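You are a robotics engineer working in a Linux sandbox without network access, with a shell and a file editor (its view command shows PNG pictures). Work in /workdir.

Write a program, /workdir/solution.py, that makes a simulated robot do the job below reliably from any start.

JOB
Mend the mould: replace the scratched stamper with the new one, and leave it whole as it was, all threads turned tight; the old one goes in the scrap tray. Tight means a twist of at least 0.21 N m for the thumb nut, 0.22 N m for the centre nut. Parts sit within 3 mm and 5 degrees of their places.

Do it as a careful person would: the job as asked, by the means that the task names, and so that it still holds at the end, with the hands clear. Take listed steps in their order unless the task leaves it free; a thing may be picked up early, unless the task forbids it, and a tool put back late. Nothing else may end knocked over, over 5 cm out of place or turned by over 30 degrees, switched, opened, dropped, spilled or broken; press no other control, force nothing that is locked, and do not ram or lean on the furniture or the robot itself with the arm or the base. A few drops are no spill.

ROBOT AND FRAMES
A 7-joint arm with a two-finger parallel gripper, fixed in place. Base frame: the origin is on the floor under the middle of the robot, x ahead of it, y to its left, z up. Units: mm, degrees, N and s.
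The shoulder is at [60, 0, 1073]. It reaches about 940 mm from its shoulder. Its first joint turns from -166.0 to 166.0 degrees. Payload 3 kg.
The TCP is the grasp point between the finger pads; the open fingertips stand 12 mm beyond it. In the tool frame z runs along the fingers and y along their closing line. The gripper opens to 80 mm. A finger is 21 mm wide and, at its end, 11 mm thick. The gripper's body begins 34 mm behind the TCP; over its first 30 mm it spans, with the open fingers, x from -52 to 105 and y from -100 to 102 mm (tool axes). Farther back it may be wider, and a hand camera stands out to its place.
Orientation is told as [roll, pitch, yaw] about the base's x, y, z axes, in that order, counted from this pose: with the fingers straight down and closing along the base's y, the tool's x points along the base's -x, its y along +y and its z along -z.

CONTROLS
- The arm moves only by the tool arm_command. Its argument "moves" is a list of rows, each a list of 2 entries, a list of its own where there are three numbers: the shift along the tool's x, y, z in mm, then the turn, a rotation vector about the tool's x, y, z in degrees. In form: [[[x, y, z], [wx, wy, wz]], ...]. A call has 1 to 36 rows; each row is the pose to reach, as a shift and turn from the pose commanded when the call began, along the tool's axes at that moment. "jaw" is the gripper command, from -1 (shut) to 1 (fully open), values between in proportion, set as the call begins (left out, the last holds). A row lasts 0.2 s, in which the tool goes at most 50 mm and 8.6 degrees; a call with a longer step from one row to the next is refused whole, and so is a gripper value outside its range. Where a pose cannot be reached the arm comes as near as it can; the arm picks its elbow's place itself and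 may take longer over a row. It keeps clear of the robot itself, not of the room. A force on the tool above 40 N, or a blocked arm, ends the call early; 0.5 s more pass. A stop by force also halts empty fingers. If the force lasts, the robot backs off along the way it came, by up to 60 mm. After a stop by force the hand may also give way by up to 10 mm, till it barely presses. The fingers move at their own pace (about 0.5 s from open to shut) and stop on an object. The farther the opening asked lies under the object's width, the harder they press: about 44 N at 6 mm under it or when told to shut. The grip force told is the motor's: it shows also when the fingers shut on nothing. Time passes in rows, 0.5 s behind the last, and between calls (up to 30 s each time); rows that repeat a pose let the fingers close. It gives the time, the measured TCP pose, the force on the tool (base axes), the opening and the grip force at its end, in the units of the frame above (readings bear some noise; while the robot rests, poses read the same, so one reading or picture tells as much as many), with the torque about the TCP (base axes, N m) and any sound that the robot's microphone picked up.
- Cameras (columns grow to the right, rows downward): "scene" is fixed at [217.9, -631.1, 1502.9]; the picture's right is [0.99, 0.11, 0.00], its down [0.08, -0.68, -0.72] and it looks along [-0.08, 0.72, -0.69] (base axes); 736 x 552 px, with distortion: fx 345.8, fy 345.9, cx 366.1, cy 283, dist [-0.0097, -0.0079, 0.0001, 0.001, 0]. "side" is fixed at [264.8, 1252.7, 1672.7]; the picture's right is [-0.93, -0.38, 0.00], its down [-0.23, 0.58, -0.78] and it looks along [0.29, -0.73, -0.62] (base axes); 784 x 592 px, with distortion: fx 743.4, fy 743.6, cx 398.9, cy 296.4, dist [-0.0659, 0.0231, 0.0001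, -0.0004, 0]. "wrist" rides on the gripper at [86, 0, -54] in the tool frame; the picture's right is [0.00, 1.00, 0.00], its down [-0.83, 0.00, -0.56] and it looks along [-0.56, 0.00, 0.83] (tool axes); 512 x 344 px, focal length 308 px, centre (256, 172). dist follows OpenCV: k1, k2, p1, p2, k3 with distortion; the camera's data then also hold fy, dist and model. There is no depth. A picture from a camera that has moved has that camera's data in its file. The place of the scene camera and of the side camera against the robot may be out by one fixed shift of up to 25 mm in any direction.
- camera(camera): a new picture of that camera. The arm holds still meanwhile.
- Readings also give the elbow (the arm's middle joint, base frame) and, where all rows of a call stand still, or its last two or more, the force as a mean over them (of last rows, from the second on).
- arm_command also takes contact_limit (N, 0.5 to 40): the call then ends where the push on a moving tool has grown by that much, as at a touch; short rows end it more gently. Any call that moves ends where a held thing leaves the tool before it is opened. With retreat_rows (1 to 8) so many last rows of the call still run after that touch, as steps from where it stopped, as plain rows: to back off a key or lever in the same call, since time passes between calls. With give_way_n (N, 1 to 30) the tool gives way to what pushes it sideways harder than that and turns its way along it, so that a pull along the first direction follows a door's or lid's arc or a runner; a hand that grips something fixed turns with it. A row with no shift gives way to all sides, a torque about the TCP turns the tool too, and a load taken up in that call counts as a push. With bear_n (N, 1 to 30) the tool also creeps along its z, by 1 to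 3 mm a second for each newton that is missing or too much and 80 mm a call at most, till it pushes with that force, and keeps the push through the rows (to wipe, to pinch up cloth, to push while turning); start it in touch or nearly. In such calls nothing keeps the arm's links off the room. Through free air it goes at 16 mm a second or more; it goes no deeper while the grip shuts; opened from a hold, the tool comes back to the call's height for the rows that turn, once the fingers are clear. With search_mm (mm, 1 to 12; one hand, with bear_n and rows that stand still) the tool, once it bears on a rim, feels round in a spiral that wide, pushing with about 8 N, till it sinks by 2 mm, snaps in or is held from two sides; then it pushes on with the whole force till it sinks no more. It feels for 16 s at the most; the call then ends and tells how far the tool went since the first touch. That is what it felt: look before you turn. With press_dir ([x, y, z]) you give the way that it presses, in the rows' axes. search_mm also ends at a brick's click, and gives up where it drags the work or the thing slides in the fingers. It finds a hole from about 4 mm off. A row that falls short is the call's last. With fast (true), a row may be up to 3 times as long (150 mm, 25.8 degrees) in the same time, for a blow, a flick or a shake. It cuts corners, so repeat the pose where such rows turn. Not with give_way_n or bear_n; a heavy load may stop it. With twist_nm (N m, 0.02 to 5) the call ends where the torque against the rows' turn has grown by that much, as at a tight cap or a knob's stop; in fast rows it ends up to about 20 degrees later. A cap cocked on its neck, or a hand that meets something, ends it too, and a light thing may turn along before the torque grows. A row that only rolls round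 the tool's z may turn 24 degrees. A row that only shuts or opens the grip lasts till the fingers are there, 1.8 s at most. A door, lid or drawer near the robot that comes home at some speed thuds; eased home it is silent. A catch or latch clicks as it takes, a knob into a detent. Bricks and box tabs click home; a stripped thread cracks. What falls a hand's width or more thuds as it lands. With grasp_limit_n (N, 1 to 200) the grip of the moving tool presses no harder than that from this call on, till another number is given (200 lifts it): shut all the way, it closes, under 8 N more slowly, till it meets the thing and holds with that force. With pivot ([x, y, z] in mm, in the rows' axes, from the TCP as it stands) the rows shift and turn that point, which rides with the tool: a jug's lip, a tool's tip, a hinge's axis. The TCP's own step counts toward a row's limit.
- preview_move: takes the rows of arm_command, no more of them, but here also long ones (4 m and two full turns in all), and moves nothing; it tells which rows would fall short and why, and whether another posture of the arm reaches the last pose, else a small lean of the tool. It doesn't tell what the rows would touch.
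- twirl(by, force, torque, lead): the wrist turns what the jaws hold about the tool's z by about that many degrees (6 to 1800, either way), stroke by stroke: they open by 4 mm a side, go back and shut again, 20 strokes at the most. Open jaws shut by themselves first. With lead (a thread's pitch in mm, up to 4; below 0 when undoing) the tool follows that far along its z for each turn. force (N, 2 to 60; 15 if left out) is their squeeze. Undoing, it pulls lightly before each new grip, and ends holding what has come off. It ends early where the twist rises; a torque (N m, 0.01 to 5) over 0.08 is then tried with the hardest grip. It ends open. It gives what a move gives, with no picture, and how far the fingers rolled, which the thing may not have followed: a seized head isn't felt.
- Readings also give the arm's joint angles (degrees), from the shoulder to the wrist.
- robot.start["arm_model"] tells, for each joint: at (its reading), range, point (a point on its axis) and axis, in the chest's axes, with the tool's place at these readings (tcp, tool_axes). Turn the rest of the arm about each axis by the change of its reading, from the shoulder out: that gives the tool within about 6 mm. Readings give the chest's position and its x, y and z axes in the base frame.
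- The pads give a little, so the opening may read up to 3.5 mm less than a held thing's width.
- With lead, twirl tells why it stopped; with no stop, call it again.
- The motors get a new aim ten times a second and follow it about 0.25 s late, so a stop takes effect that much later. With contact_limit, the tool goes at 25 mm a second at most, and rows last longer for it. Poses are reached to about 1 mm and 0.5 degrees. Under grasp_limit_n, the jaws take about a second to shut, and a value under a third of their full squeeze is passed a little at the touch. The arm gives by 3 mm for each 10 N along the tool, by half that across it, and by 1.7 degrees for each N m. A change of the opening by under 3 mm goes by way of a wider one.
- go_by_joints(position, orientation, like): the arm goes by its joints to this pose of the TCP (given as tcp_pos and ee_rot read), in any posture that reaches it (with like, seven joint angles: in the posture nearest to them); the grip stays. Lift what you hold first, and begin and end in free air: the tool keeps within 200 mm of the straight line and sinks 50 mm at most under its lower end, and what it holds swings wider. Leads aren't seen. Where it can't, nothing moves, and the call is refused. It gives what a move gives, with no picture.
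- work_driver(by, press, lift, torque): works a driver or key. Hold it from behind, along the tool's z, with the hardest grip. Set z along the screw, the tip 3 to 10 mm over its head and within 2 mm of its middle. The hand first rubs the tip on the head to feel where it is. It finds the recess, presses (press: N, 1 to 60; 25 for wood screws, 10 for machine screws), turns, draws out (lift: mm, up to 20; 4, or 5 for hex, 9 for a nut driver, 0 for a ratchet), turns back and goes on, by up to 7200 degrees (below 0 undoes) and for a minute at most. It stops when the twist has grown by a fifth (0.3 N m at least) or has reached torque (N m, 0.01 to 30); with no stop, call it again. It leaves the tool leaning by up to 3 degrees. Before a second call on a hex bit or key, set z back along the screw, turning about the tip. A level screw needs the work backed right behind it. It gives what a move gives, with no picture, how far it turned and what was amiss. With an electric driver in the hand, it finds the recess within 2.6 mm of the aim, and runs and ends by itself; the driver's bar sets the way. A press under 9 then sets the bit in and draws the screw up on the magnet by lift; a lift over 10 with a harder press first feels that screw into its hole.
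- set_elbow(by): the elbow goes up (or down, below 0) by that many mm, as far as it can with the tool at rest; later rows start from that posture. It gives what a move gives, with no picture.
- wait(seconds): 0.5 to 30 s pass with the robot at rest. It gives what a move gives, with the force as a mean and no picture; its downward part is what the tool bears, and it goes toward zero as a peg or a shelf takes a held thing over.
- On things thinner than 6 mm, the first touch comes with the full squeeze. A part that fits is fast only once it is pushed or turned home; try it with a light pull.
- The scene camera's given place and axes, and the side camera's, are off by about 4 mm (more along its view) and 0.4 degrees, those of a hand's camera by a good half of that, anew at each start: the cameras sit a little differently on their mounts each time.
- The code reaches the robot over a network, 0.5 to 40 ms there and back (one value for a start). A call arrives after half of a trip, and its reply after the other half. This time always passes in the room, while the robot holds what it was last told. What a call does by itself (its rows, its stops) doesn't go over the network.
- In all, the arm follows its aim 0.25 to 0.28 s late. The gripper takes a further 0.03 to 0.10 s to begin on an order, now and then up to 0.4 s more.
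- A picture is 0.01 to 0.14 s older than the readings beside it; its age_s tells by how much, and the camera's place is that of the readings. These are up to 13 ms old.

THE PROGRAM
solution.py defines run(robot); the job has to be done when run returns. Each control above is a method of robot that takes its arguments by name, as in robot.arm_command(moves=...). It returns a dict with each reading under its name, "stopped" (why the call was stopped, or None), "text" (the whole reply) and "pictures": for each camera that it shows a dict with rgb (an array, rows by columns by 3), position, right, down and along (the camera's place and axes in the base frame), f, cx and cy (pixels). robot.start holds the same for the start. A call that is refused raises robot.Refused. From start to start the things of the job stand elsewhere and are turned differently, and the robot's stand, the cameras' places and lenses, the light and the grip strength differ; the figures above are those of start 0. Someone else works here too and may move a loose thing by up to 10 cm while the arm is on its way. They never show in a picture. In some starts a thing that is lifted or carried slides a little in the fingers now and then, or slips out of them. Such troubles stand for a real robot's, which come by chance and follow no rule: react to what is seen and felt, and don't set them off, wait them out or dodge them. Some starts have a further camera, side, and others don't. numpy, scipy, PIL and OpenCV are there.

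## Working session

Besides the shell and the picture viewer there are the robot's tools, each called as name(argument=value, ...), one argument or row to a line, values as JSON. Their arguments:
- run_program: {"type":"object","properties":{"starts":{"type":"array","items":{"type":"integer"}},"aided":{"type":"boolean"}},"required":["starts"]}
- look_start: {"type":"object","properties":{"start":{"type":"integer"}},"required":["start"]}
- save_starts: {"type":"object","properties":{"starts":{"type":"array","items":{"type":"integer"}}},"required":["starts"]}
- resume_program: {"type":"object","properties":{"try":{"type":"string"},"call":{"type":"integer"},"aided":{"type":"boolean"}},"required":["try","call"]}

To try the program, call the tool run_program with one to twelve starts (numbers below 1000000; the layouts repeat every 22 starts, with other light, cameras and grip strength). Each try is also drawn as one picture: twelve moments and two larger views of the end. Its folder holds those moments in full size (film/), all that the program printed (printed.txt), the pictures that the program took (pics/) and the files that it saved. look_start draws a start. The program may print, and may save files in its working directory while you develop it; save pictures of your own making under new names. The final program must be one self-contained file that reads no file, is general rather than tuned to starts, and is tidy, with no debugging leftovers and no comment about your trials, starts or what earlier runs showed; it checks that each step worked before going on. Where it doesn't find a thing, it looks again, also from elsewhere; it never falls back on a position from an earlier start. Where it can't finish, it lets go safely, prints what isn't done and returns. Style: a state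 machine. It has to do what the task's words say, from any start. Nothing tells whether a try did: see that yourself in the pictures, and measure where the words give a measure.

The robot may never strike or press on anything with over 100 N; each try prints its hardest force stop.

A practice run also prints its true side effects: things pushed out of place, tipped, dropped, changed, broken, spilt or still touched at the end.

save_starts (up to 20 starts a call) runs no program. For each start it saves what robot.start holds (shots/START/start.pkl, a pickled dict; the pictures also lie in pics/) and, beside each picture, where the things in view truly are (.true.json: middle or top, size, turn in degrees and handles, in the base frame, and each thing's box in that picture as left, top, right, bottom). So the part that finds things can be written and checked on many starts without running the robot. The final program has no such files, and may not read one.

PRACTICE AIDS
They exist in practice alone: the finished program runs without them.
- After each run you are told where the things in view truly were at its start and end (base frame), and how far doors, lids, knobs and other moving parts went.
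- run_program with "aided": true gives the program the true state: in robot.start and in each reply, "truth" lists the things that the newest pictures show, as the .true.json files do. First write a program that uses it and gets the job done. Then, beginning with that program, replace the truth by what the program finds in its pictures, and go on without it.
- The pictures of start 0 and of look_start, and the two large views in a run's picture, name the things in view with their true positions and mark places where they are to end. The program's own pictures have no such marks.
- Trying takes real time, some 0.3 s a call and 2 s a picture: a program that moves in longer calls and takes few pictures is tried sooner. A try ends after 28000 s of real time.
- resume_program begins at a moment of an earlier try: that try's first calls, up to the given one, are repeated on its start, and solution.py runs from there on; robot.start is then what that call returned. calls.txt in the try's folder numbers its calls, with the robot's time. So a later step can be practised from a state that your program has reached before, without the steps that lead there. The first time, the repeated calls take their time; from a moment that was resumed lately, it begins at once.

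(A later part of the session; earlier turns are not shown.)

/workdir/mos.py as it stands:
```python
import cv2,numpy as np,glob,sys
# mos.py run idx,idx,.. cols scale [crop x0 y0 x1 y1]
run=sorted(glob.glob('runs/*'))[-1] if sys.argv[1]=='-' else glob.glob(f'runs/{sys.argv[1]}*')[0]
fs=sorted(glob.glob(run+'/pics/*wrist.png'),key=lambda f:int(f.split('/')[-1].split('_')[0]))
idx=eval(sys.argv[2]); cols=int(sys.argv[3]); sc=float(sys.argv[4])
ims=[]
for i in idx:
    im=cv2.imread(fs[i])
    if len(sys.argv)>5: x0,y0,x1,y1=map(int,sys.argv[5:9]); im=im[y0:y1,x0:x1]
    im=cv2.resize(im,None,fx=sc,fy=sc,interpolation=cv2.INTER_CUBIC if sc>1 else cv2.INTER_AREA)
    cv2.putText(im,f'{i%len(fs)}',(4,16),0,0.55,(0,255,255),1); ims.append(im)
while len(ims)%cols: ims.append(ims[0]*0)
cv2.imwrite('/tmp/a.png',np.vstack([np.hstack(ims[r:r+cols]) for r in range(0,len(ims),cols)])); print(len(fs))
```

run_program(
  starts=[108,109,110,111,112,113,114,115],
)

```text
start 108: the program ran to its end; ended at 1449 s after 807 calls; force stops 1, the hardest at 40 N; side effects: none; picture: runs/037_start108/film.png
truly, at the start (base frame, mm): stamper middle [431.0, 239.0, 746.0], turned -88.0 degrees; clamp ring middle [468.0, 500.0, 786.0], turned -90.0 degrees; thick washer middle [572.0, 500.0, 795.0], turned -90.0 degrees; thick washer middle [416.0, 590.0, 795.0], turned -90.0 degrees; thick washer middle [416.0, 410.0, 795.0], turned -90.0 degrees; thumb nut middle [572.0, 500.0, 807.0], turned -90.0 degrees; thumb nut middle [416.0, 590.0, 807.0], turned -90.0 degrees; thumb nut middle [416.0, 410.0, 807.0], turned -90.0 degrees; centre nut middle [468.0, 500.0, 801.0], turned -90.0 degrees; scratched stamper middle [468.0, 500.0, 786.0], turned -90.0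 degrees; scrap tray top [670.0, 235.0, 744.0], turned -90.0 degrees; scrap tray middle [670.0, 235.0, 751.0], turned -90.0 degrees
truly, at the end (base frame, mm): stamper middle [469.0, 500.0, 786.0], turned -67.0 degrees; clamp ring middle [468.0, 500.0, 786.0], turned -90.0 degrees; thick washer middle [572.0, 500.0, 795.0], turned -120.0 degrees; thick washer middle [416.0, 590.0, 795.0], turned -90.0 degrees; thick washer middle [416.0, 409.0, 795.0], turned -74.0 degrees; thumb nut middle [572.0, 500.0, 807.0], turned 15.0 degrees; thumb nut middle [416.0, 590.0, 807.0], turned 6.0 degrees; thumb nut middle [416.0, 410.0, 807.0], turned -51.0 degrees; centre nut middle [468.0, 500.0, 801.0], turned 111.0 degrees; scratched stamper middle [669.0, 233.0, 750.0], turned -90.0 degrees; scrap tray top [670.0, 235.0, 744.0], turned -90.0 degrees; scrap tray middle [670.0, 235.0, 751.0], turned -90.0 degrees; leaflet middle [815.0, 655.0, 873.0], turned -109.0 degrees
UNSCREW_CENTRE_NUT: the part has slipped out of the fingers
The mould is mended.

start 109: the program ran to its end; ended at 1389 s after 791 calls; force stops 0; side effects: none; picture: runs/037_start109/film.png
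truly, at the start (base frame, mm): stamper middle [616.0, 39.0, 746.0], turned 167.0 degrees; clamp ring middle [668.0, 350.0, 786.0], turned -90.0 degrees; thick washer middle [772.0, 350.0, 795.0], turned -90.0 degrees; thick washer middle [616.0, 440.0, 795.0], turned -90.0 degrees; thick washer middle [616.0, 260.0, 795.0], turned -90.0 degrees; thumb nut middle [772.0, 350.0, 807.0], turned -90.0 degrees; thumb nut middle [616.0, 440.0, 807.0], turned -90.0 degrees; thumb nut middle [616.0, 260.0, 807.0], turned -90.0 degrees; centre nut middle [668.0, 350.0, 801.0], turned -90.0 degrees; scratched stamper middle [668.0, 350.0, 786.0], turned -90.0 degrees; scrap tray top [870.0, 85.0, 744.0], turned -90.0 degrees
truly, at the end (base frame, mm): stamper middle [668.0, 350.0, 786.0], turned 167.0 degrees; clamp ring middle [668.0, 349.0, 786.0], turned -90.0 degrees; thick washer middle [772.0, 350.0, 795.0], turned -75.0 degrees; thick washer middle [616.0, 440.0, 795.0], turned -60.0 degrees; thick washer middle [616.0, 259.0, 795.0], turned -61.0 degrees; thumb nut middle [772.0, 350.0, 807.0], turned -45.0 degrees; thumb nut middle [616.0, 440.0, 807.0], turned -67.0 degrees; thumb nut middle [616.0, 260.0, 807.0], turned -166.0 degrees; centre nut middle [668.0, 350.0, 801.0], turned -145.0 degrees; scratched stamper middle [870.0, 85.0, 750.0], turned -105.0 degrees; scrap tray top [870.0, 85.0, 744.0], turned -90.0 degrees; leaflet middle [1017.0, 448.0, 873.0], turned -73.0 degrees; scrap tray middle [870.0, 85.0, 751.0], turned -90.0 degrees
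The mould is mended.

start 110: the program ran to its end; ended at 1389 s after 789 calls; force stops 0; side effects: none; picture: runs/037_start110/film.png
truly, at the start (base frame, mm): stamper middle [544.0, 71.0, 746.0], turned -151.0 degrees; clamp ring middle [618.0, 400.0, 786.0], turned -90.0 degrees; thick washer middle [722.0, 400.0, 795.0], turned -90.0 degrees; thick washer middle [566.0, 490.0, 795.0], turned -90.0 degrees; thick washer middle [566.0, 310.0, 795.0], turned -90.0 degrees; thumb nut middle [722.0, 400.0, 807.0], turned -90.0 degrees; thumb nut middle [566.0, 490.0, 807.0], turned -90.0 degrees; thumb nut middle [566.0, 310.0, 807.0], turned -90.0 degrees; centre nut middle [618.0, 400.0, 801.0], turned -90.0 degrees; scratched stamper middle [618.0, 400.0, 786.0], turned -90.0 degrees; scrap tray top [820.0, 135.0, 744.0], turned -90.0 degrees
truly, at the end (base frame, mm): stamper middle [618.0, 399.0, 786.0], turned -150.0 degrees; clamp ring middle [618.0, 400.0, 786.0], turned -90.0 degrees; thick washer middle [722.0, 400.0, 795.0], turned -120.0 degrees; thick washer middle [566.0, 490.0, 795.0], turned -90.0 degrees; thick washer middle [566.0, 310.0, 795.0], turned -90.0 degrees; thumb nut middle [722.0, 400.0, 807.0], turned 7.0 degrees; thumb nut middle [566.0, 490.0, 807.0], turned -59.0 degrees; thumb nut middle [566.0, 310.0, 807.0], turned -47.0 degrees; centre nut middle [618.0, 400.0, 801.0], turned -122.0 degrees; scratched stamper middle [819.0, 136.0, 750.0], turned -105.0 degrees; scrap tray top [820.0, 135.0, 744.0], turned -90.0 degrees; scrap tray middle [820.0, 135.0, 751.0], turned -90.0 degrees; leaflet middle [957.0, 559.0, 873.0], turned -86.0 degrees
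The mould is mended.

start 111: the program ran to its end; ended at 1428 s after 816 calls; force stops 0; side effects: none; picture: runs/037_start111/film.png
truly, at the start (base frame, mm): stamper middle [380.0, 220.0, 746.0], turned 24.0 degrees; clamp ring middle [468.0, 450.0, 786.0], turned -90.0 degrees; thick washer middle [572.0, 450.0, 795.0], turned -90.0 degrees; thick washer middle [416.0, 540.0, 795.0], turned -90.0 degrees; thick washer middle [416.0, 360.0, 795.0], turned -90.0 degrees; thumb nut middle [572.0, 450.0, 807.0], turned -90.0 degrees; thumb nut middle [416.0, 540.0, 807.0], turned -90.0 degrees; thumb nut middle [416.0, 360.0, 807.0], turned -90.0 degrees; centre nut middle [468.0, 450.0, 801.0], turned -90.0 degrees; scratched stamper middle [468.0, 450.0, 786.0], turned -90.0 degrees; scrap tray top [670.0, 185.0, 744.0], turned -90.0 degrees
truly, at the end (base frame, mm): stamper middle [469.0, 449.0, 786.0], turned 24.0 degrees; clamp ring middle [468.0, 450.0, 786.0], turned -90.0 degrees; thick washer middle [572.0, 449.0, 795.0], turned -90.0 degrees; thick washer middle [416.0, 540.0, 795.0], turned -90.0 degrees; thick washer middle [416.0, 359.0, 795.0], turned -45.0 degrees; thumb nut middle [572.0, 450.0, 807.0], turned -73.0 degrees; thumb nut middle [416.0, 540.0, 807.0], turned -73.0 degrees; thumb nut middle [416.0, 360.0, 807.0], turned -59.0 degrees; centre nut middle [468.0, 450.0, 801.0], turned 130.0 degrees; scratched stamper middle [669.0, 183.0, 750.0], turned -104.0 degrees; scrap tray top [670.0, 185.0, 744.0], turned -90.0 degrees; scrap tray middle [670.0, 185.0, 751.0], turned -90.0 degrees; leaflet middle [785.0, 640.0, 873.0], turned -86.0 degrees
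FIT_RING: the fingers met something on their way down
The mould is mended.

start 112: the program ran to its end; ended at 1399 s after 796 calls; force stops 0; side effects: none; picture: runs/037_start112/film.png
truly, at the start (base frame, mm): stamper middle [470.0, 219.0, 746.0], turned 46.0 degrees; clamp ring middle [568.0, 450.0, 786.0], turned -90.0 degrees; thick washer middle [672.0, 450.0, 795.0], turned -90.0 degrees; thick washer middle [516.0, 540.0, 795.0], turned -90.0 degrees; thick washer middle [516.0, 360.0, 795.0], turned -90.0 degrees; thumb nut middle [672.0, 450.0, 807.0], turned -90.0 degrees; thumb nut middle [516.0, 540.0, 807.0], turned -90.0 degrees; thumb nut middle [516.0, 360.0, 807.0], turned -90.0 degrees; centre nut middle [568.0, 450.0, 801.0], turned -90.0 degrees; scratched stamper middle [568.0, 450.0, 786.0], turned -90.0 degrees; scrap tray top [770.0, 185.0, 744.0], turned -90.0 degrees
truly, at the end (base frame, mm): stamper middle [569.0, 450.0, 786.0], turned 46.0 degrees; clamp ring middle [568.0, 449.0, 786.0], turned -90.0 degrees; thick washer middle [673.0, 450.0, 795.0], turned -75.0 degrees; thick washer middle [516.0, 540.0, 795.0], turned -75.0 degrees; thick washer middle [517.0, 360.0, 795.0], turned -105.0 degrees; thumb nut middle [672.0, 450.0, 807.0], turned -162.0 degrees; thumb nut middle [516.0, 540.0, 807.0], turned 21.0 degrees; thumb nut middle [516.0, 360.0, 807.0], turned -148.0 degrees; centre nut middle [568.0, 450.0, 801.0], turned -90.0 degrees; scratched stamper middle [770.0, 185.0, 750.0], turned -90.0 degrees; scrap tray top [770.0, 185.0, 744.0], turned -90.0 degrees; leaflet middle [853.0, 562.0, 873.0], turned -78.0 degrees; scrap tray middle [770.0, 185.0, 751.0], turned -90.0 degrees
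The mould is mended.

start 113: the program ran to its end; ended at 1467 s after 829 calls; force stops 0; side effects: none; picture: runs/037_start113/film.png
truly, at the start (base frame, mm): stamper middle [523.0, 194.0, 746.0], turned -11.0 degrees; clamp ring middle [618.0, 400.0, 786.0], turned -90.0 degrees; thick washer middle [722.0, 400.0, 795.0], turned -90.0 degrees; thick washer middle [566.0, 490.0, 795.0], turned -90.0 degrees; thick washer middle [566.0, 310.0, 795.0], turned -90.0 degrees; thumb nut middle [722.0, 400.0, 807.0], turned -90.0 degrees; thumb nut middle [566.0, 490.0, 807.0], turned -90.0 degrees; thumb nut middle [566.0, 310.0, 807.0], turned -90.0 degrees; centre nut middle [618.0, 400.0, 801.0], turned -90.0 degrees; scratched stamper middle [618.0, 400.0, 786.0], turned -90.0 degrees; scrap tray top [820.0, 135.0, 744.0], turned -90.0 degrees
truly, at the end (base frame, mm): stamper middle [619.0, 400.0, 786.0], turned -11.0 degrees; clamp ring middle [618.0, 399.0, 786.0], turned -90.0 degrees; thick washer middle [722.0, 400.0, 795.0], turned -86.0 degrees; thick washer middle [566.0, 490.0, 795.0], turned -90.0 degrees; thick washer middle [566.0, 310.0, 795.0], turned -113.0 degrees; thumb nut middle [722.0, 400.0, 807.0], turned -81.0 degrees; thumb nut middle [566.0, 490.0, 807.0], turned -30.0 degrees; thumb nut middle [566.0, 310.0, 807.0], turned -178.0 degrees; centre nut middle [618.0, 400.0, 801.0], turned -135.0 degrees; scratched stamper middle [822.0, 136.0, 750.0], turned -90.0 degrees; scrap tray top [820.0, 135.0, 744.0], turned -90.0 degrees; leaflet middle [899.0, 560.0, 873.0], turned -83.0 degrees; scrap tray middle [820.0, 135.0, 751.0], turned -90.0 degrees
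FIT_RING: the part has slipped out of the fingers
The mould is mended.

start 114: the program ran to its end; ended at 1372 s after 787 calls; force stops 0; side effects: none; picture: runs/037_start114/film.png
truly, at the start (base frame, mm): stamper middle [432.0, 129.0, 746.0], turned -24.0 degrees; clamp ring middle [518.0, 400.0, 786.0], turned -90.0 degrees; thick washer middle [622.0, 400.0, 795.0], turned -90.0 degrees; thick washer middle [466.0, 490.0, 795.0], turned -90.0 degrees; thick washer middle [466.0, 310.0, 795.0], turned -90.0 degrees; thumb nut middle [622.0, 400.0, 807.0], turned -90.0 degrees; thumb nut middle [466.0, 490.0, 807.0], turned -90.0 degrees; thumb nut middle [466.0, 310.0, 807.0], turned -90.0 degrees; centre nut middle [518.0, 400.0, 801.0], turned -90.0 degrees; scratched stamper middle [518.0, 400.0, 786.0], turned -90.0 degrees; scrap tray top [720.0, 135.0, 744.0], turned -90.0 degrees; scrap tray middle [720.0, 135.0, 751.0], turned -90.0 degrees
truly, at the end (base frame, mm): stamper middle [518.0, 400.0, 786.0], turned -9.0 degrees; clamp ring middle [519.0, 400.0, 786.0], turned -90.0 degrees; thick washer middle [623.0, 399.0, 795.0], turned -75.0 degrees; thick washer middle [466.0, 490.0, 795.0], turned -135.0 degrees; thick washer middle [466.0, 310.0, 795.0], turned -90.0 degrees; thumb nut middle [622.0, 400.0, 807.0], turned 7.0 degrees; thumb nut middle [466.0, 490.0, 807.0], turned -71.0 degrees; thumb nut middle [466.0, 310.0, 807.0], turned -45.0 degrees; centre nut middle [518.0, 400.0, 801.0], turned -23.0 degrees; scratched stamper middle [721.0, 134.0, 750.0], turned -89.0 degrees; scrap tray top [720.0, 135.0, 744.0], turned -90.0 degrees; leaflet middle [799.0, 519.0, 873.0], turned -97.0 degrees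; scrap tray middle [720.0, 135.0, 751.0], turned -90.0 degrees
The mould is mended.

start 115: the program ran to its end; ended at 1478 s after 832 calls; force stops 0; side effects: none; picture: runs/037_start115/film.png
truly, at the start (base frame, mm): stamper middle [451.0, 158.0, 746.0], turned -152.0 degrees; clamp ring middle [518.0, 400.0, 786.0], turned -90.0 degrees; thick washer middle [622.0, 400.0, 795.0], turned -90.0 degrees; thick washer middle [466.0, 490.0, 795.0], turned -90.0 degrees; thick washer middle [466.0, 310.0, 795.0], turned -90.0 degrees; thumb nut middle [622.0, 400.0, 807.0], turned -90.0 degrees; thumb nut middle [466.0, 490.0, 807.0], turned -90.0 degrees; thumb nut middle [466.0, 310.0, 807.0], turned -90.0 degrees; centre nut middle [518.0, 400.0, 801.0], turned -90.0 degrees; scratched stamper middle [518.0, 400.0, 786.0], turned -90.0 degrees; scrap tray top [720.0, 135.0, 744.0], turned -90.0 degrees; scrap tray middle [720.0, 135.0, 751.0], turned -90.0 degrees
truly, at the end (base frame, mm): stamper middle [518.0, 400.0, 786.0], turned -152.0 degrees; clamp ring middle [518.0, 400.0, 786.0], turned -90.0 degrees; thick washer middle [621.0, 400.0, 795.0], turned -90.0 degrees; thick washer middle [466.0, 490.0, 795.0], turned -120.0 degrees; thick washer middle [465.0, 310.0, 795.0], turned -89.0 degrees; thumb nut middle [622.0, 400.0, 807.0], turned -168.0 degrees; thumb nut middle [466.0, 490.0, 807.0], turned 169.0 degrees; thumb nut middle [466.0, 310.0, 807.0], turned -63.0 degrees; centre nut middle [518.0, 400.0, 801.0], turned 94.0 degrees; scratched stamper middle [718.0, 135.0, 750.0], turned -119.0 degrees; scrap tray top [720.0, 135.0, 744.0], turned -90.0 degrees; scrap tray middle [720.0, 135.0, 751.0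], turned -90.0 degrees; leaflet middle [791.0, 652.0, 873.0], turned -101.0 degrees
The mould is mended.
```

View /workdir/runs/037_start108/film.png

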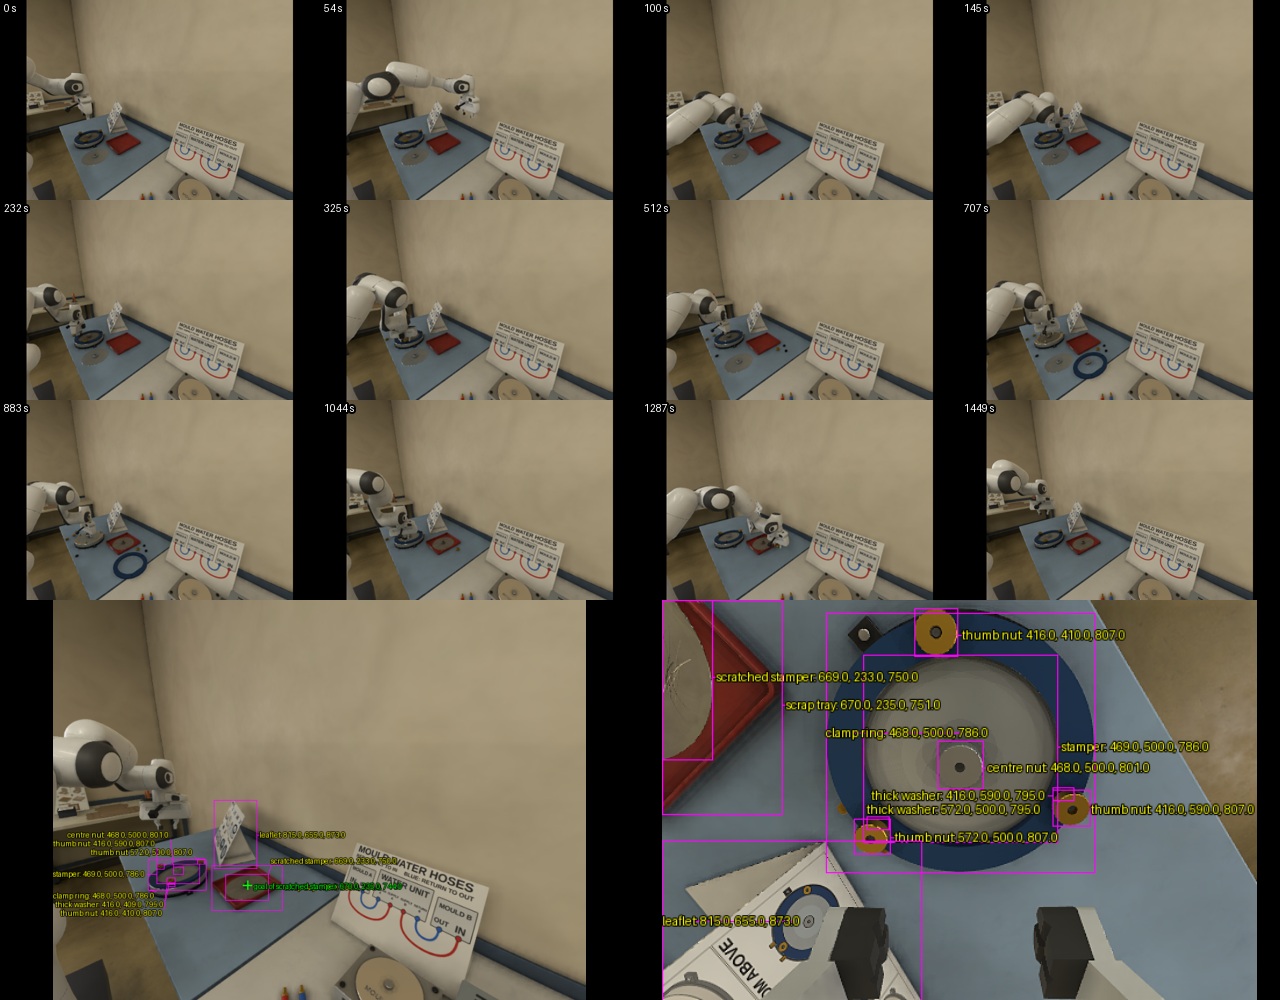

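```bash
cd /workdir; grep camera runs/037_start108/calls.txt | awk '{printf "%d:%s@%s ", NR, $1, $2}' | fold -w 200; echo; python mos.py 037_start108 "list(range(30,46))" 4 0.75; cp /tmp/a.png /tmp/c.png
```

```text
1:2@7.5 2:4@11.1 3:6@14.3 4:8@16.6 5:10@20.8 6:12@24.0 7:14@26.5 8:16@30.3 9:18@48.6 10:20@51.2 11:22@54.3 12:24@60.0 13:26@66.0 14:28@69.0 15:30@72.0 16:86@171.6 17:88@176.4 18:149@283.3 19:151@288.4
 20:211@394.6 21:213@402.6 22:226@423.7 23:228@431.1 24:239@451.7 25:241@457.5 26:252@475.2 27:255@481.2 28:257@484.9 29:259@490.8 30:266@501.6 31:280@520.0 32:288@533.6 33:291@541.0 34:352@654.8 35:3
57@667.0 36:359@669.6 37:361@672.5 38:368@684.7 39:370@691.0 40:377@702.3 41:385@716.2 42:388@721.2 43:394@731.3 44:396@733.1 45:398@736.1 46:400@738.6 47:402@741.4 48:404@744.2 49:411@756.6 50:413@76
0.9 51:419@773.1 52:421@777.9 53:428@787.4 54:430@794.6 55:480@887.4 56:493@907.1 57:506@924.9 58:511@939.8 59:513@946.5 60:516@951.2 61:527@967.6 62:529@973.1 63:536@982.5 64:539@988.9 65:545@999.8 6
6:547@1002.8 67:553@1010.8 68:555@1014.6 69:561@1024.4 70:563@1030.0 71:569@1038.6 72:571@1044.4 73:577@1054.5 74:579@1058.1 75:586@1068.2 76:588@1073.6 77:638@1165.0 78:640@1168.3 79:646@1177.1 80:64
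8@1182.4 81:698@1273.5 82:700@1278.7 83:706@1287.0 84:709@1294.7 85:759@1385.5 86:803@1443.3 87:805@1445.2 88:807@1448.9 
89
```

View /tmp/c.png

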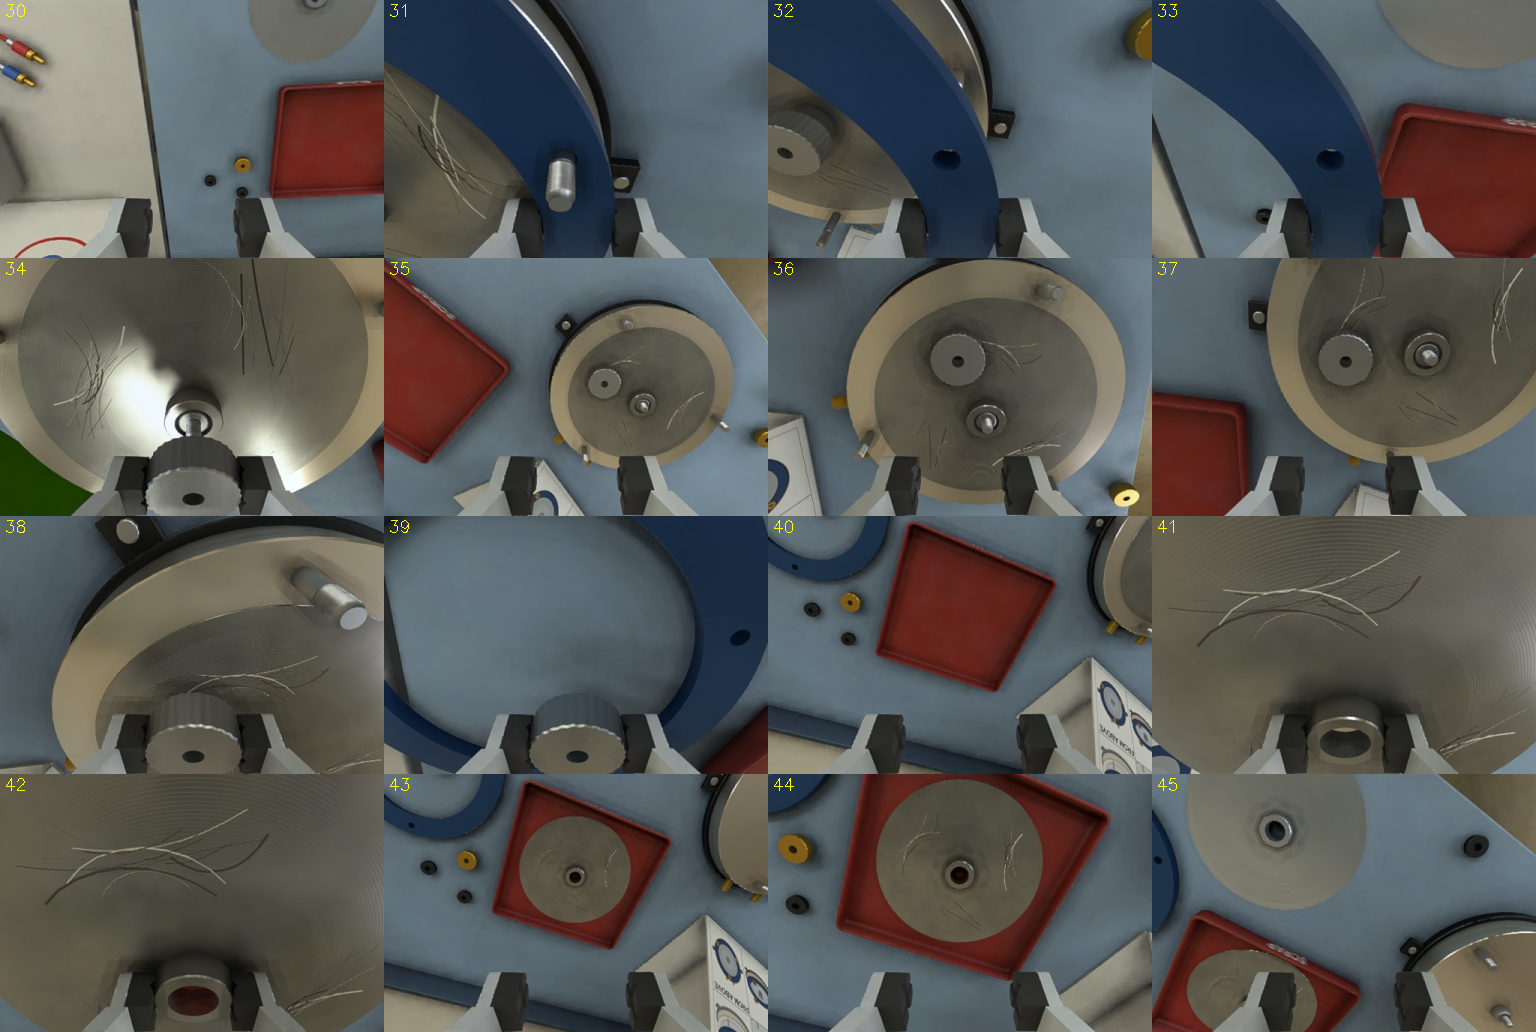

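```bash
cd /workdir; cmp solution.py final_v2.py && echo same
```

```text
same
```

run_program(
  starts=[116,117,118,119,120,121],
)

```text
start 116: the program ran to its end; ended at 1793 s after 961 calls; force stops 0; side effects: none; picture: runs/038_start116/film.png
truly, at the start (base frame, mm): stamper middle [496.0, 335.0, 746.0], turned 138.0 degrees; clamp ring middle [568.0, 550.0, 786.0], turned -90.0 degrees; thick washer middle [672.0, 550.0, 795.0], turned -90.0 degrees; thick washer middle [516.0, 640.0, 795.0], turned -90.0 degrees; thick washer middle [516.0, 460.0, 795.0], turned -90.0 degrees; thumb nut middle [672.0, 550.0, 807.0], turned -90.0 degrees; thumb nut middle [516.0, 640.0, 807.0], turned -90.0 degrees; thumb nut middle [516.0, 460.0, 807.0], turned -90.0 degrees; centre nut middle [568.0, 550.0, 801.0], turned -90.0 degrees; scratched stamper middle [568.0, 550.0, 786.0], turned -90.0 degrees; scrap tray top [770.0, 285.0, 744.0], turned -90.0 degrees
truly, at the end (base frame, mm): stamper middle [568.0, 549.0, 786.0], turned 138.0 degrees; clamp ring middle [569.0, 550.0, 786.0], turned -90.0 degrees; thick washer middle [672.0, 549.0, 795.0], turned -105.0 degrees; thick washer middle [516.0, 640.0, 795.0], turned -135.0 degrees; thick washer middle [516.0, 459.0, 795.0], turned -105.0 degrees; thumb nut middle [672.0, 550.0, 807.0], turned -49.0 degrees; thumb nut middle [516.0, 640.0, 807.0], turned -101.0 degrees; thumb nut middle [516.0, 460.0, 807.0], turned -149.0 degrees; centre nut middle [568.0, 550.0, 801.0], turned -71.0 degrees; scratched stamper middle [769.0, 288.0, 750.0], turned -105.0 degrees; scrap tray top [770.0, 285.0, 744.0], turned -90.0 degrees; leaflet middle [832.0, 757.0, 873.0], turned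 -83.0 degrees; scrap tray middle [770.0, 285.0, 751.0], turned -90.0 degrees
The mould is mended.

start 117: the program ran to its end; ended at 1452 s after 786 calls; force stops 0; side effects: none; picture: runs/038_start117/film.png
truly, at the start (base frame, mm): stamper middle [221.0, -425.0, 746.0], turned -166.0 degrees; clamp ring middle [500.0, -468.0, 786.0], turned -180.0 degrees; thick washer middle [500.0, -572.0, 795.0], turned -180.0 degrees; thick washer middle [590.0, -416.0, 795.0], turned 180.0 degrees; thick washer middle [410.0, -416.0, 795.0], turned -180.0 degrees; thumb nut middle [500.0, -572.0, 807.0], turned -180.0 degrees; thumb nut middle [590.0, -416.0, 807.0], turned -180.0 degrees; thumb nut middle [410.0, -416.0, 807.0], turned -180.0 degrees; centre nut middle [500.0, -468.0, 801.0], turned -180.0 degrees; scratched stamper middle [500.0, -468.0, 786.0], turned -180.0 degrees; scrap tray top [235.0, -670.0, 744.0], turned -180.0 degrees
truly, at the end (base frame, mm): stamper middle [500.0, -468.0, 786.0], turned -165.0 degrees; clamp ring middle [501.0, -468.0, 786.0], turned 180.0 degrees; thick washer middle [500.0, -572.0, 795.0], turned 150.0 degrees; thick washer middle [590.0, -416.0, 795.0], turned -180.0 degrees; thick washer middle [409.0, -416.0, 795.0], turned -180.0 degrees; thumb nut middle [500.0, -572.0, 807.0], turned 135.0 degrees; thumb nut middle [590.0, -416.0, 807.0], turned 152.0 degrees; thumb nut middle [410.0, -416.0, 807.0], turned -162.0 degrees; centre nut middle [500.0, -468.0, 801.0], turned 138.0 degrees; scratched stamper middle [237.0, -671.0, 750.0], turned -179.0 degrees; scrap tray top [235.0, -670.0, 744.0], turned -180.0 degrees; leaflet middle [592.0, -748.0, 873.0], turned -178.0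 degrees; scrap tray middle [235.0, -670.0, 751.0], turned -180.0 degrees
The mould is mended.

start 118: the program ran to its end; ended at 1468 s after 803 calls; force stops 0; side effects: none; picture: runs/038_start118/film.png
truly, at the start (base frame, mm): stamper middle [366.0, 309.0, 746.0], turned 122.0 degrees; clamp ring middle [468.0, 550.0, 786.0], turned -90.0 degrees; thick washer middle [572.0, 550.0, 795.0], turned -90.0 degrees; thick washer middle [416.0, 640.0, 795.0], turned -90.0 degrees; thick washer middle [416.0, 460.0, 795.0], turned -90.0 degrees; thumb nut middle [572.0, 550.0, 807.0], turned -90.0 degrees; thumb nut middle [416.0, 640.0, 807.0], turned -90.0 degrees; thumb nut middle [416.0, 460.0, 807.0], turned -90.0 degrees; centre nut middle [468.0, 550.0, 801.0], turned -90.0 degrees; scratched stamper middle [468.0, 550.0, 786.0], turned -90.0 degrees; scrap tray top [670.0, 285.0, 744.0], turned -90.0 degrees
truly, at the end (base frame, mm): stamper middle [468.0, 550.0, 786.0], turned 122.0 degrees; clamp ring middle [468.0, 550.0, 786.0], turned -90.0 degrees; thick washer middle [572.0, 550.0, 795.0], turned -120.0 degrees; thick washer middle [416.0, 639.0, 795.0], turned -105.0 degrees; thick washer middle [416.0, 460.0, 795.0], turned -30.0 degrees; thumb nut middle [572.0, 550.0, 807.0], turned 4.0 degrees; thumb nut middle [416.0, 640.0, 807.0], turned -30.0 degrees; thumb nut middle [416.0, 460.0, 807.0], turned -44.0 degrees; centre nut middle [468.0, 550.0, 801.0], turned -52.0 degrees; scratched stamper middle [669.0, 284.0, 750.0], turned -90.0 degrees; scrap tray top [670.0, 285.0, 744.0], turned -90.0 degrees; leaflet middle [768.0, 679.0, 873.0], turned -72.0 degrees; scrap tray middle [670.0, 285.0, 751.0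], turned -90.0 degrees
The mould is mended.

start 119: the program ran to its end; ended at 1996 s after 1149 calls; force stops 0; side effects: none; picture: runs/038_start119/film.png
truly, at the start (base frame, mm): stamper middle [380.0, 264.0, 746.0], turned 171.0 degrees; clamp ring middle [468.0, 550.0, 786.0], turned -90.0 degrees; thick washer middle [572.0, 550.0, 795.0], turned -90.0 degrees; thick washer middle [416.0, 640.0, 795.0], turned -90.0 degrees; thick washer middle [416.0, 460.0, 795.0], turned -90.0 degrees; thumb nut middle [572.0, 550.0, 807.0], turned -90.0 degrees; thumb nut middle [416.0, 640.0, 807.0], turned -90.0 degrees; thumb nut middle [416.0, 460.0, 807.0], turned -90.0 degrees; centre nut middle [468.0, 550.0, 801.0], turned -90.0 degrees; scratched stamper middle [468.0, 550.0, 786.0], turned -90.0 degrees; scrap tray top [670.0, 285.0, 744.0], turned -90.0 degrees
truly, at the end (base frame, mm): stamper middle [469.0, 550.0, 786.0], turned 171.0 degrees; clamp ring middle [469.0, 550.0, 786.0], turned -90.0 degrees; thick washer middle [572.0, 550.0, 795.0], turned -75.0 degrees; thick washer middle [417.0, 640.0, 795.0], turned -90.0 degrees; thick washer middle [417.0, 460.0, 795.0], turned -59.0 degrees; thumb nut middle [572.0, 550.0, 807.0], turned -61.0 degrees; thumb nut middle [416.0, 640.0, 807.0], turned 24.0 degrees; thumb nut middle [416.0, 460.0, 807.0], turned -159.0 degrees; centre nut middle [468.0, 550.0, 801.0], turned -121.0 degrees; scratched stamper middle [671.0, 284.0, 750.0], turned -90.0 degrees; scrap tray top [672.0, 284.0, 744.0], turned -90.0 degrees; leaflet middle [820.0, 652.0, 873.0], turned -105.0 degrees; scrap tray middle [672.0, 284.0, 751.0], turned -90.0 degrees
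LIFT_RING: the part has slipped out of the fingers
FIT_RING: the part has slipped out of the fingers
FIT_RING: the part has slipped out of the fingers
FIT_RING: the clamp ring does not go on
The mould is mended.

start 120: the program ran to its end; ended at 1507 s after 820 calls; force stops 0; side effects: none; picture: runs/038_start120/film.png
truly, at the start (base frame, mm): stamper middle [483.0, 286.0, 746.0], turned -5.0 degrees; clamp ring middle [568.0, 500.0, 786.0], turned -90.0 degrees; thick washer middle [672.0, 500.0, 795.0], turned -90.0 degrees; thick washer middle [516.0, 590.0, 795.0], turned -90.0 degrees; thick washer middle [516.0, 410.0, 795.0], turned -90.0 degrees; thumb nut middle [672.0, 500.0, 807.0], turned -90.0 degrees; thumb nut middle [516.0, 590.0, 807.0], turned -90.0 degrees; thumb nut middle [516.0, 410.0, 807.0], turned -90.0 degrees; centre nut middle [568.0, 500.0, 801.0], turned -90.0 degrees; scratched stamper middle [568.0, 500.0, 786.0], turned -90.0 degrees; scrap tray top [770.0, 235.0, 744.0], turned -90.0 degrees
truly, at the end (base frame, mm): stamper middle [568.0, 499.0, 786.0], turned -5.0 degrees; clamp ring middle [568.0, 499.0, 786.0], turned -90.0 degrees; thick washer middle [672.0, 499.0, 795.0], turned -104.0 degrees; thick washer middle [516.0, 590.0, 795.0], turned -105.0 degrees; thick washer middle [516.0, 409.0, 795.0], turned -90.0 degrees; thumb nut middle [672.0, 500.0, 807.0], turned -134.0 degrees; thumb nut middle [516.0, 590.0, 807.0], turned 42.0 degrees; thumb nut middle [516.0, 410.0, 807.0], turned -143.0 degrees; centre nut middle [568.0, 500.0, 801.0], turned -57.0 degrees; scratched stamper middle [769.0, 233.0, 750.0], turned -105.0 degrees; scrap tray top [770.0, 235.0, 744.0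], turned -90.0 degrees; leaflet middle [877.0, 644.0, 873.0], turned -103.0 degrees; scrap tray middle [770.0, 235.0, 751.0], turned -90.0 degrees
FIT_RING: the part has slipped out of the fingers
The mould is mended.

start 121: the program ran to its end; ended at 1526 s after 819 calls; force stops 0; side effects: none; picture: runs/038_start121/film.png
truly, at the start (base frame, mm): stamper middle [500.0, 227.0, 746.0], turned -153.0 degrees; clamp ring middle [568.0, 450.0, 786.0], turned -90.0 degrees; thick washer middle [672.0, 450.0, 795.0], turned -90.0 degrees; thick washer middle [516.0, 540.0, 795.0], turned -90.0 degrees; thick washer middle [516.0, 360.0, 795.0], turned -90.0 degrees; thumb nut middle [672.0, 450.0, 807.0], turned -90.0 degrees; thumb nut middle [516.0, 540.0, 807.0], turned -90.0 degrees; thumb nut middle [516.0, 360.0, 807.0], turned -90.0 degrees; centre nut middle [568.0, 450.0, 801.0], turned -90.0 degrees; scratched stamper middle [568.0, 450.0, 786.0], turned -90.0 degrees; scrap tray top [770.0, 185.0, 744.0], turned -90.0 degrees
truly, at the end (base frame, mm): stamper middle [568.0, 450.0, 786.0], turned -151.0 degrees; clamp ring middle [568.0, 450.0, 786.0], turned -90.0 degrees; thick washer middle [671.0, 450.0, 795.0], turned -90.0 degrees; thick washer middle [516.0, 540.0, 795.0], turned 148.0 degrees; thick washer middle [516.0, 359.0, 795.0], turned -90.0 degrees; thumb nut middle [672.0, 450.0, 807.0], turned 47.0 degrees; thumb nut middle [516.0, 540.0, 807.0], turned -43.0 degrees; thumb nut middle [516.0, 360.0, 807.0], turned -119.0 degrees; centre nut middle [568.0, 450.0, 801.0], turned -138.0 degrees; scratched stamper middle [784.0, 201.0, 750.0], turned -120.0 degrees; scrap tray top [770.0, 185.0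, 744.0], turned -90.0 degrees; scrap tray middle [770.0, 185.0, 751.0], turned -90.0 degrees; leaflet middle [908.0, 606.0, 873.0], turned -96.0 degrees
LIFT_RING: the part has slipped out of the fingers
FIT_WASHERS: the part has slipped out of the fingers
The mould is mended.
```

```bash
cd /workdir; cmp solution.py final_v2.py && cmp solution.py runs/038_start121/solution.py && echo same; python -c "
import cv2,numpy as np,glob
ds=['037_start%d'%s for s in range(112,116)]+['038_start%d'%s for s in range(116,122)]
ims=[]
for d in ds:
    im=cv2.imread('runs/'+d+'/film.png')[600:1000,662:1258].copy(); cv2.putText(im,d[-3:],(6,390),0,1,(0,255,255),2); ims.append(cv2.resize(im,None,fx=.7,fy=.7,interpolation=cv2.INTER_AREA))
ims+= [ims[0]*0]*2
cv2.imwrite('/tmp/a.png',np.vstack([np.hstack(ims[k:k+4]) for k in (0,4,8)]))"
```

```text
same
```

View /tmp/a.png

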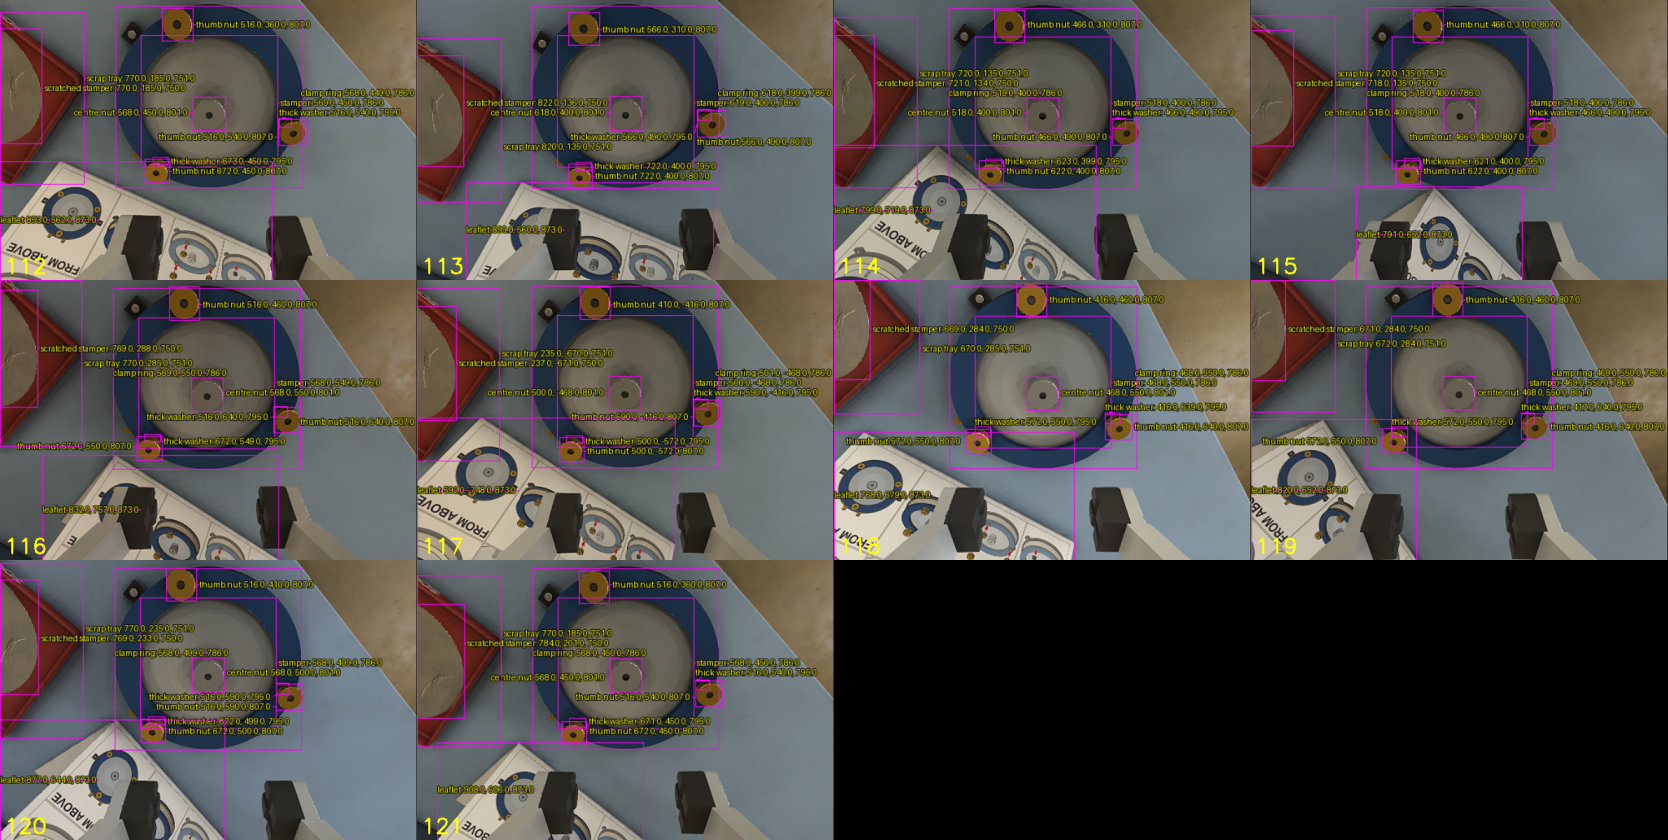

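View /workdir/runs/038_start121/film.png

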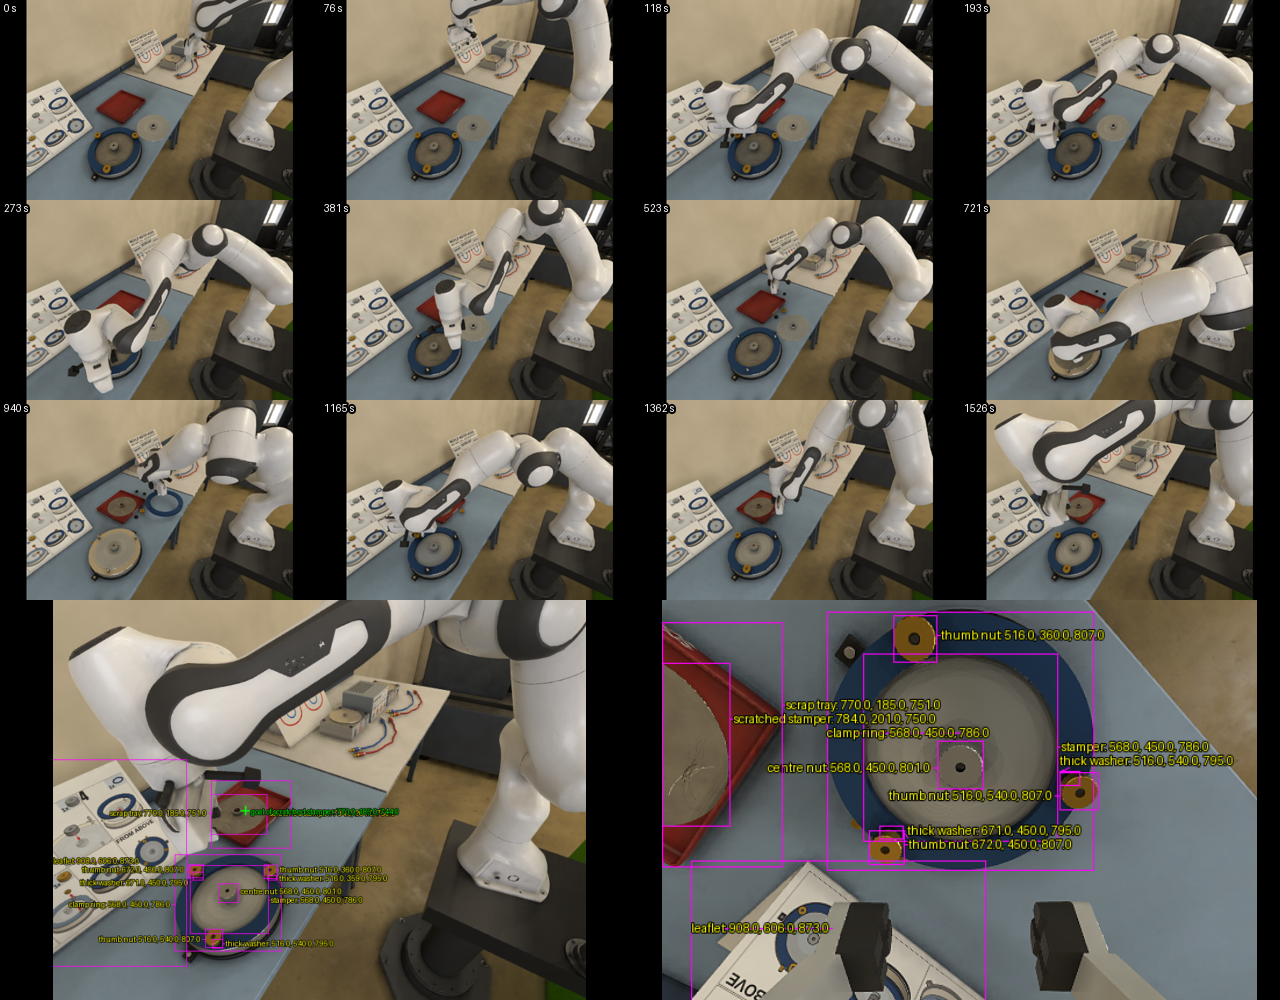

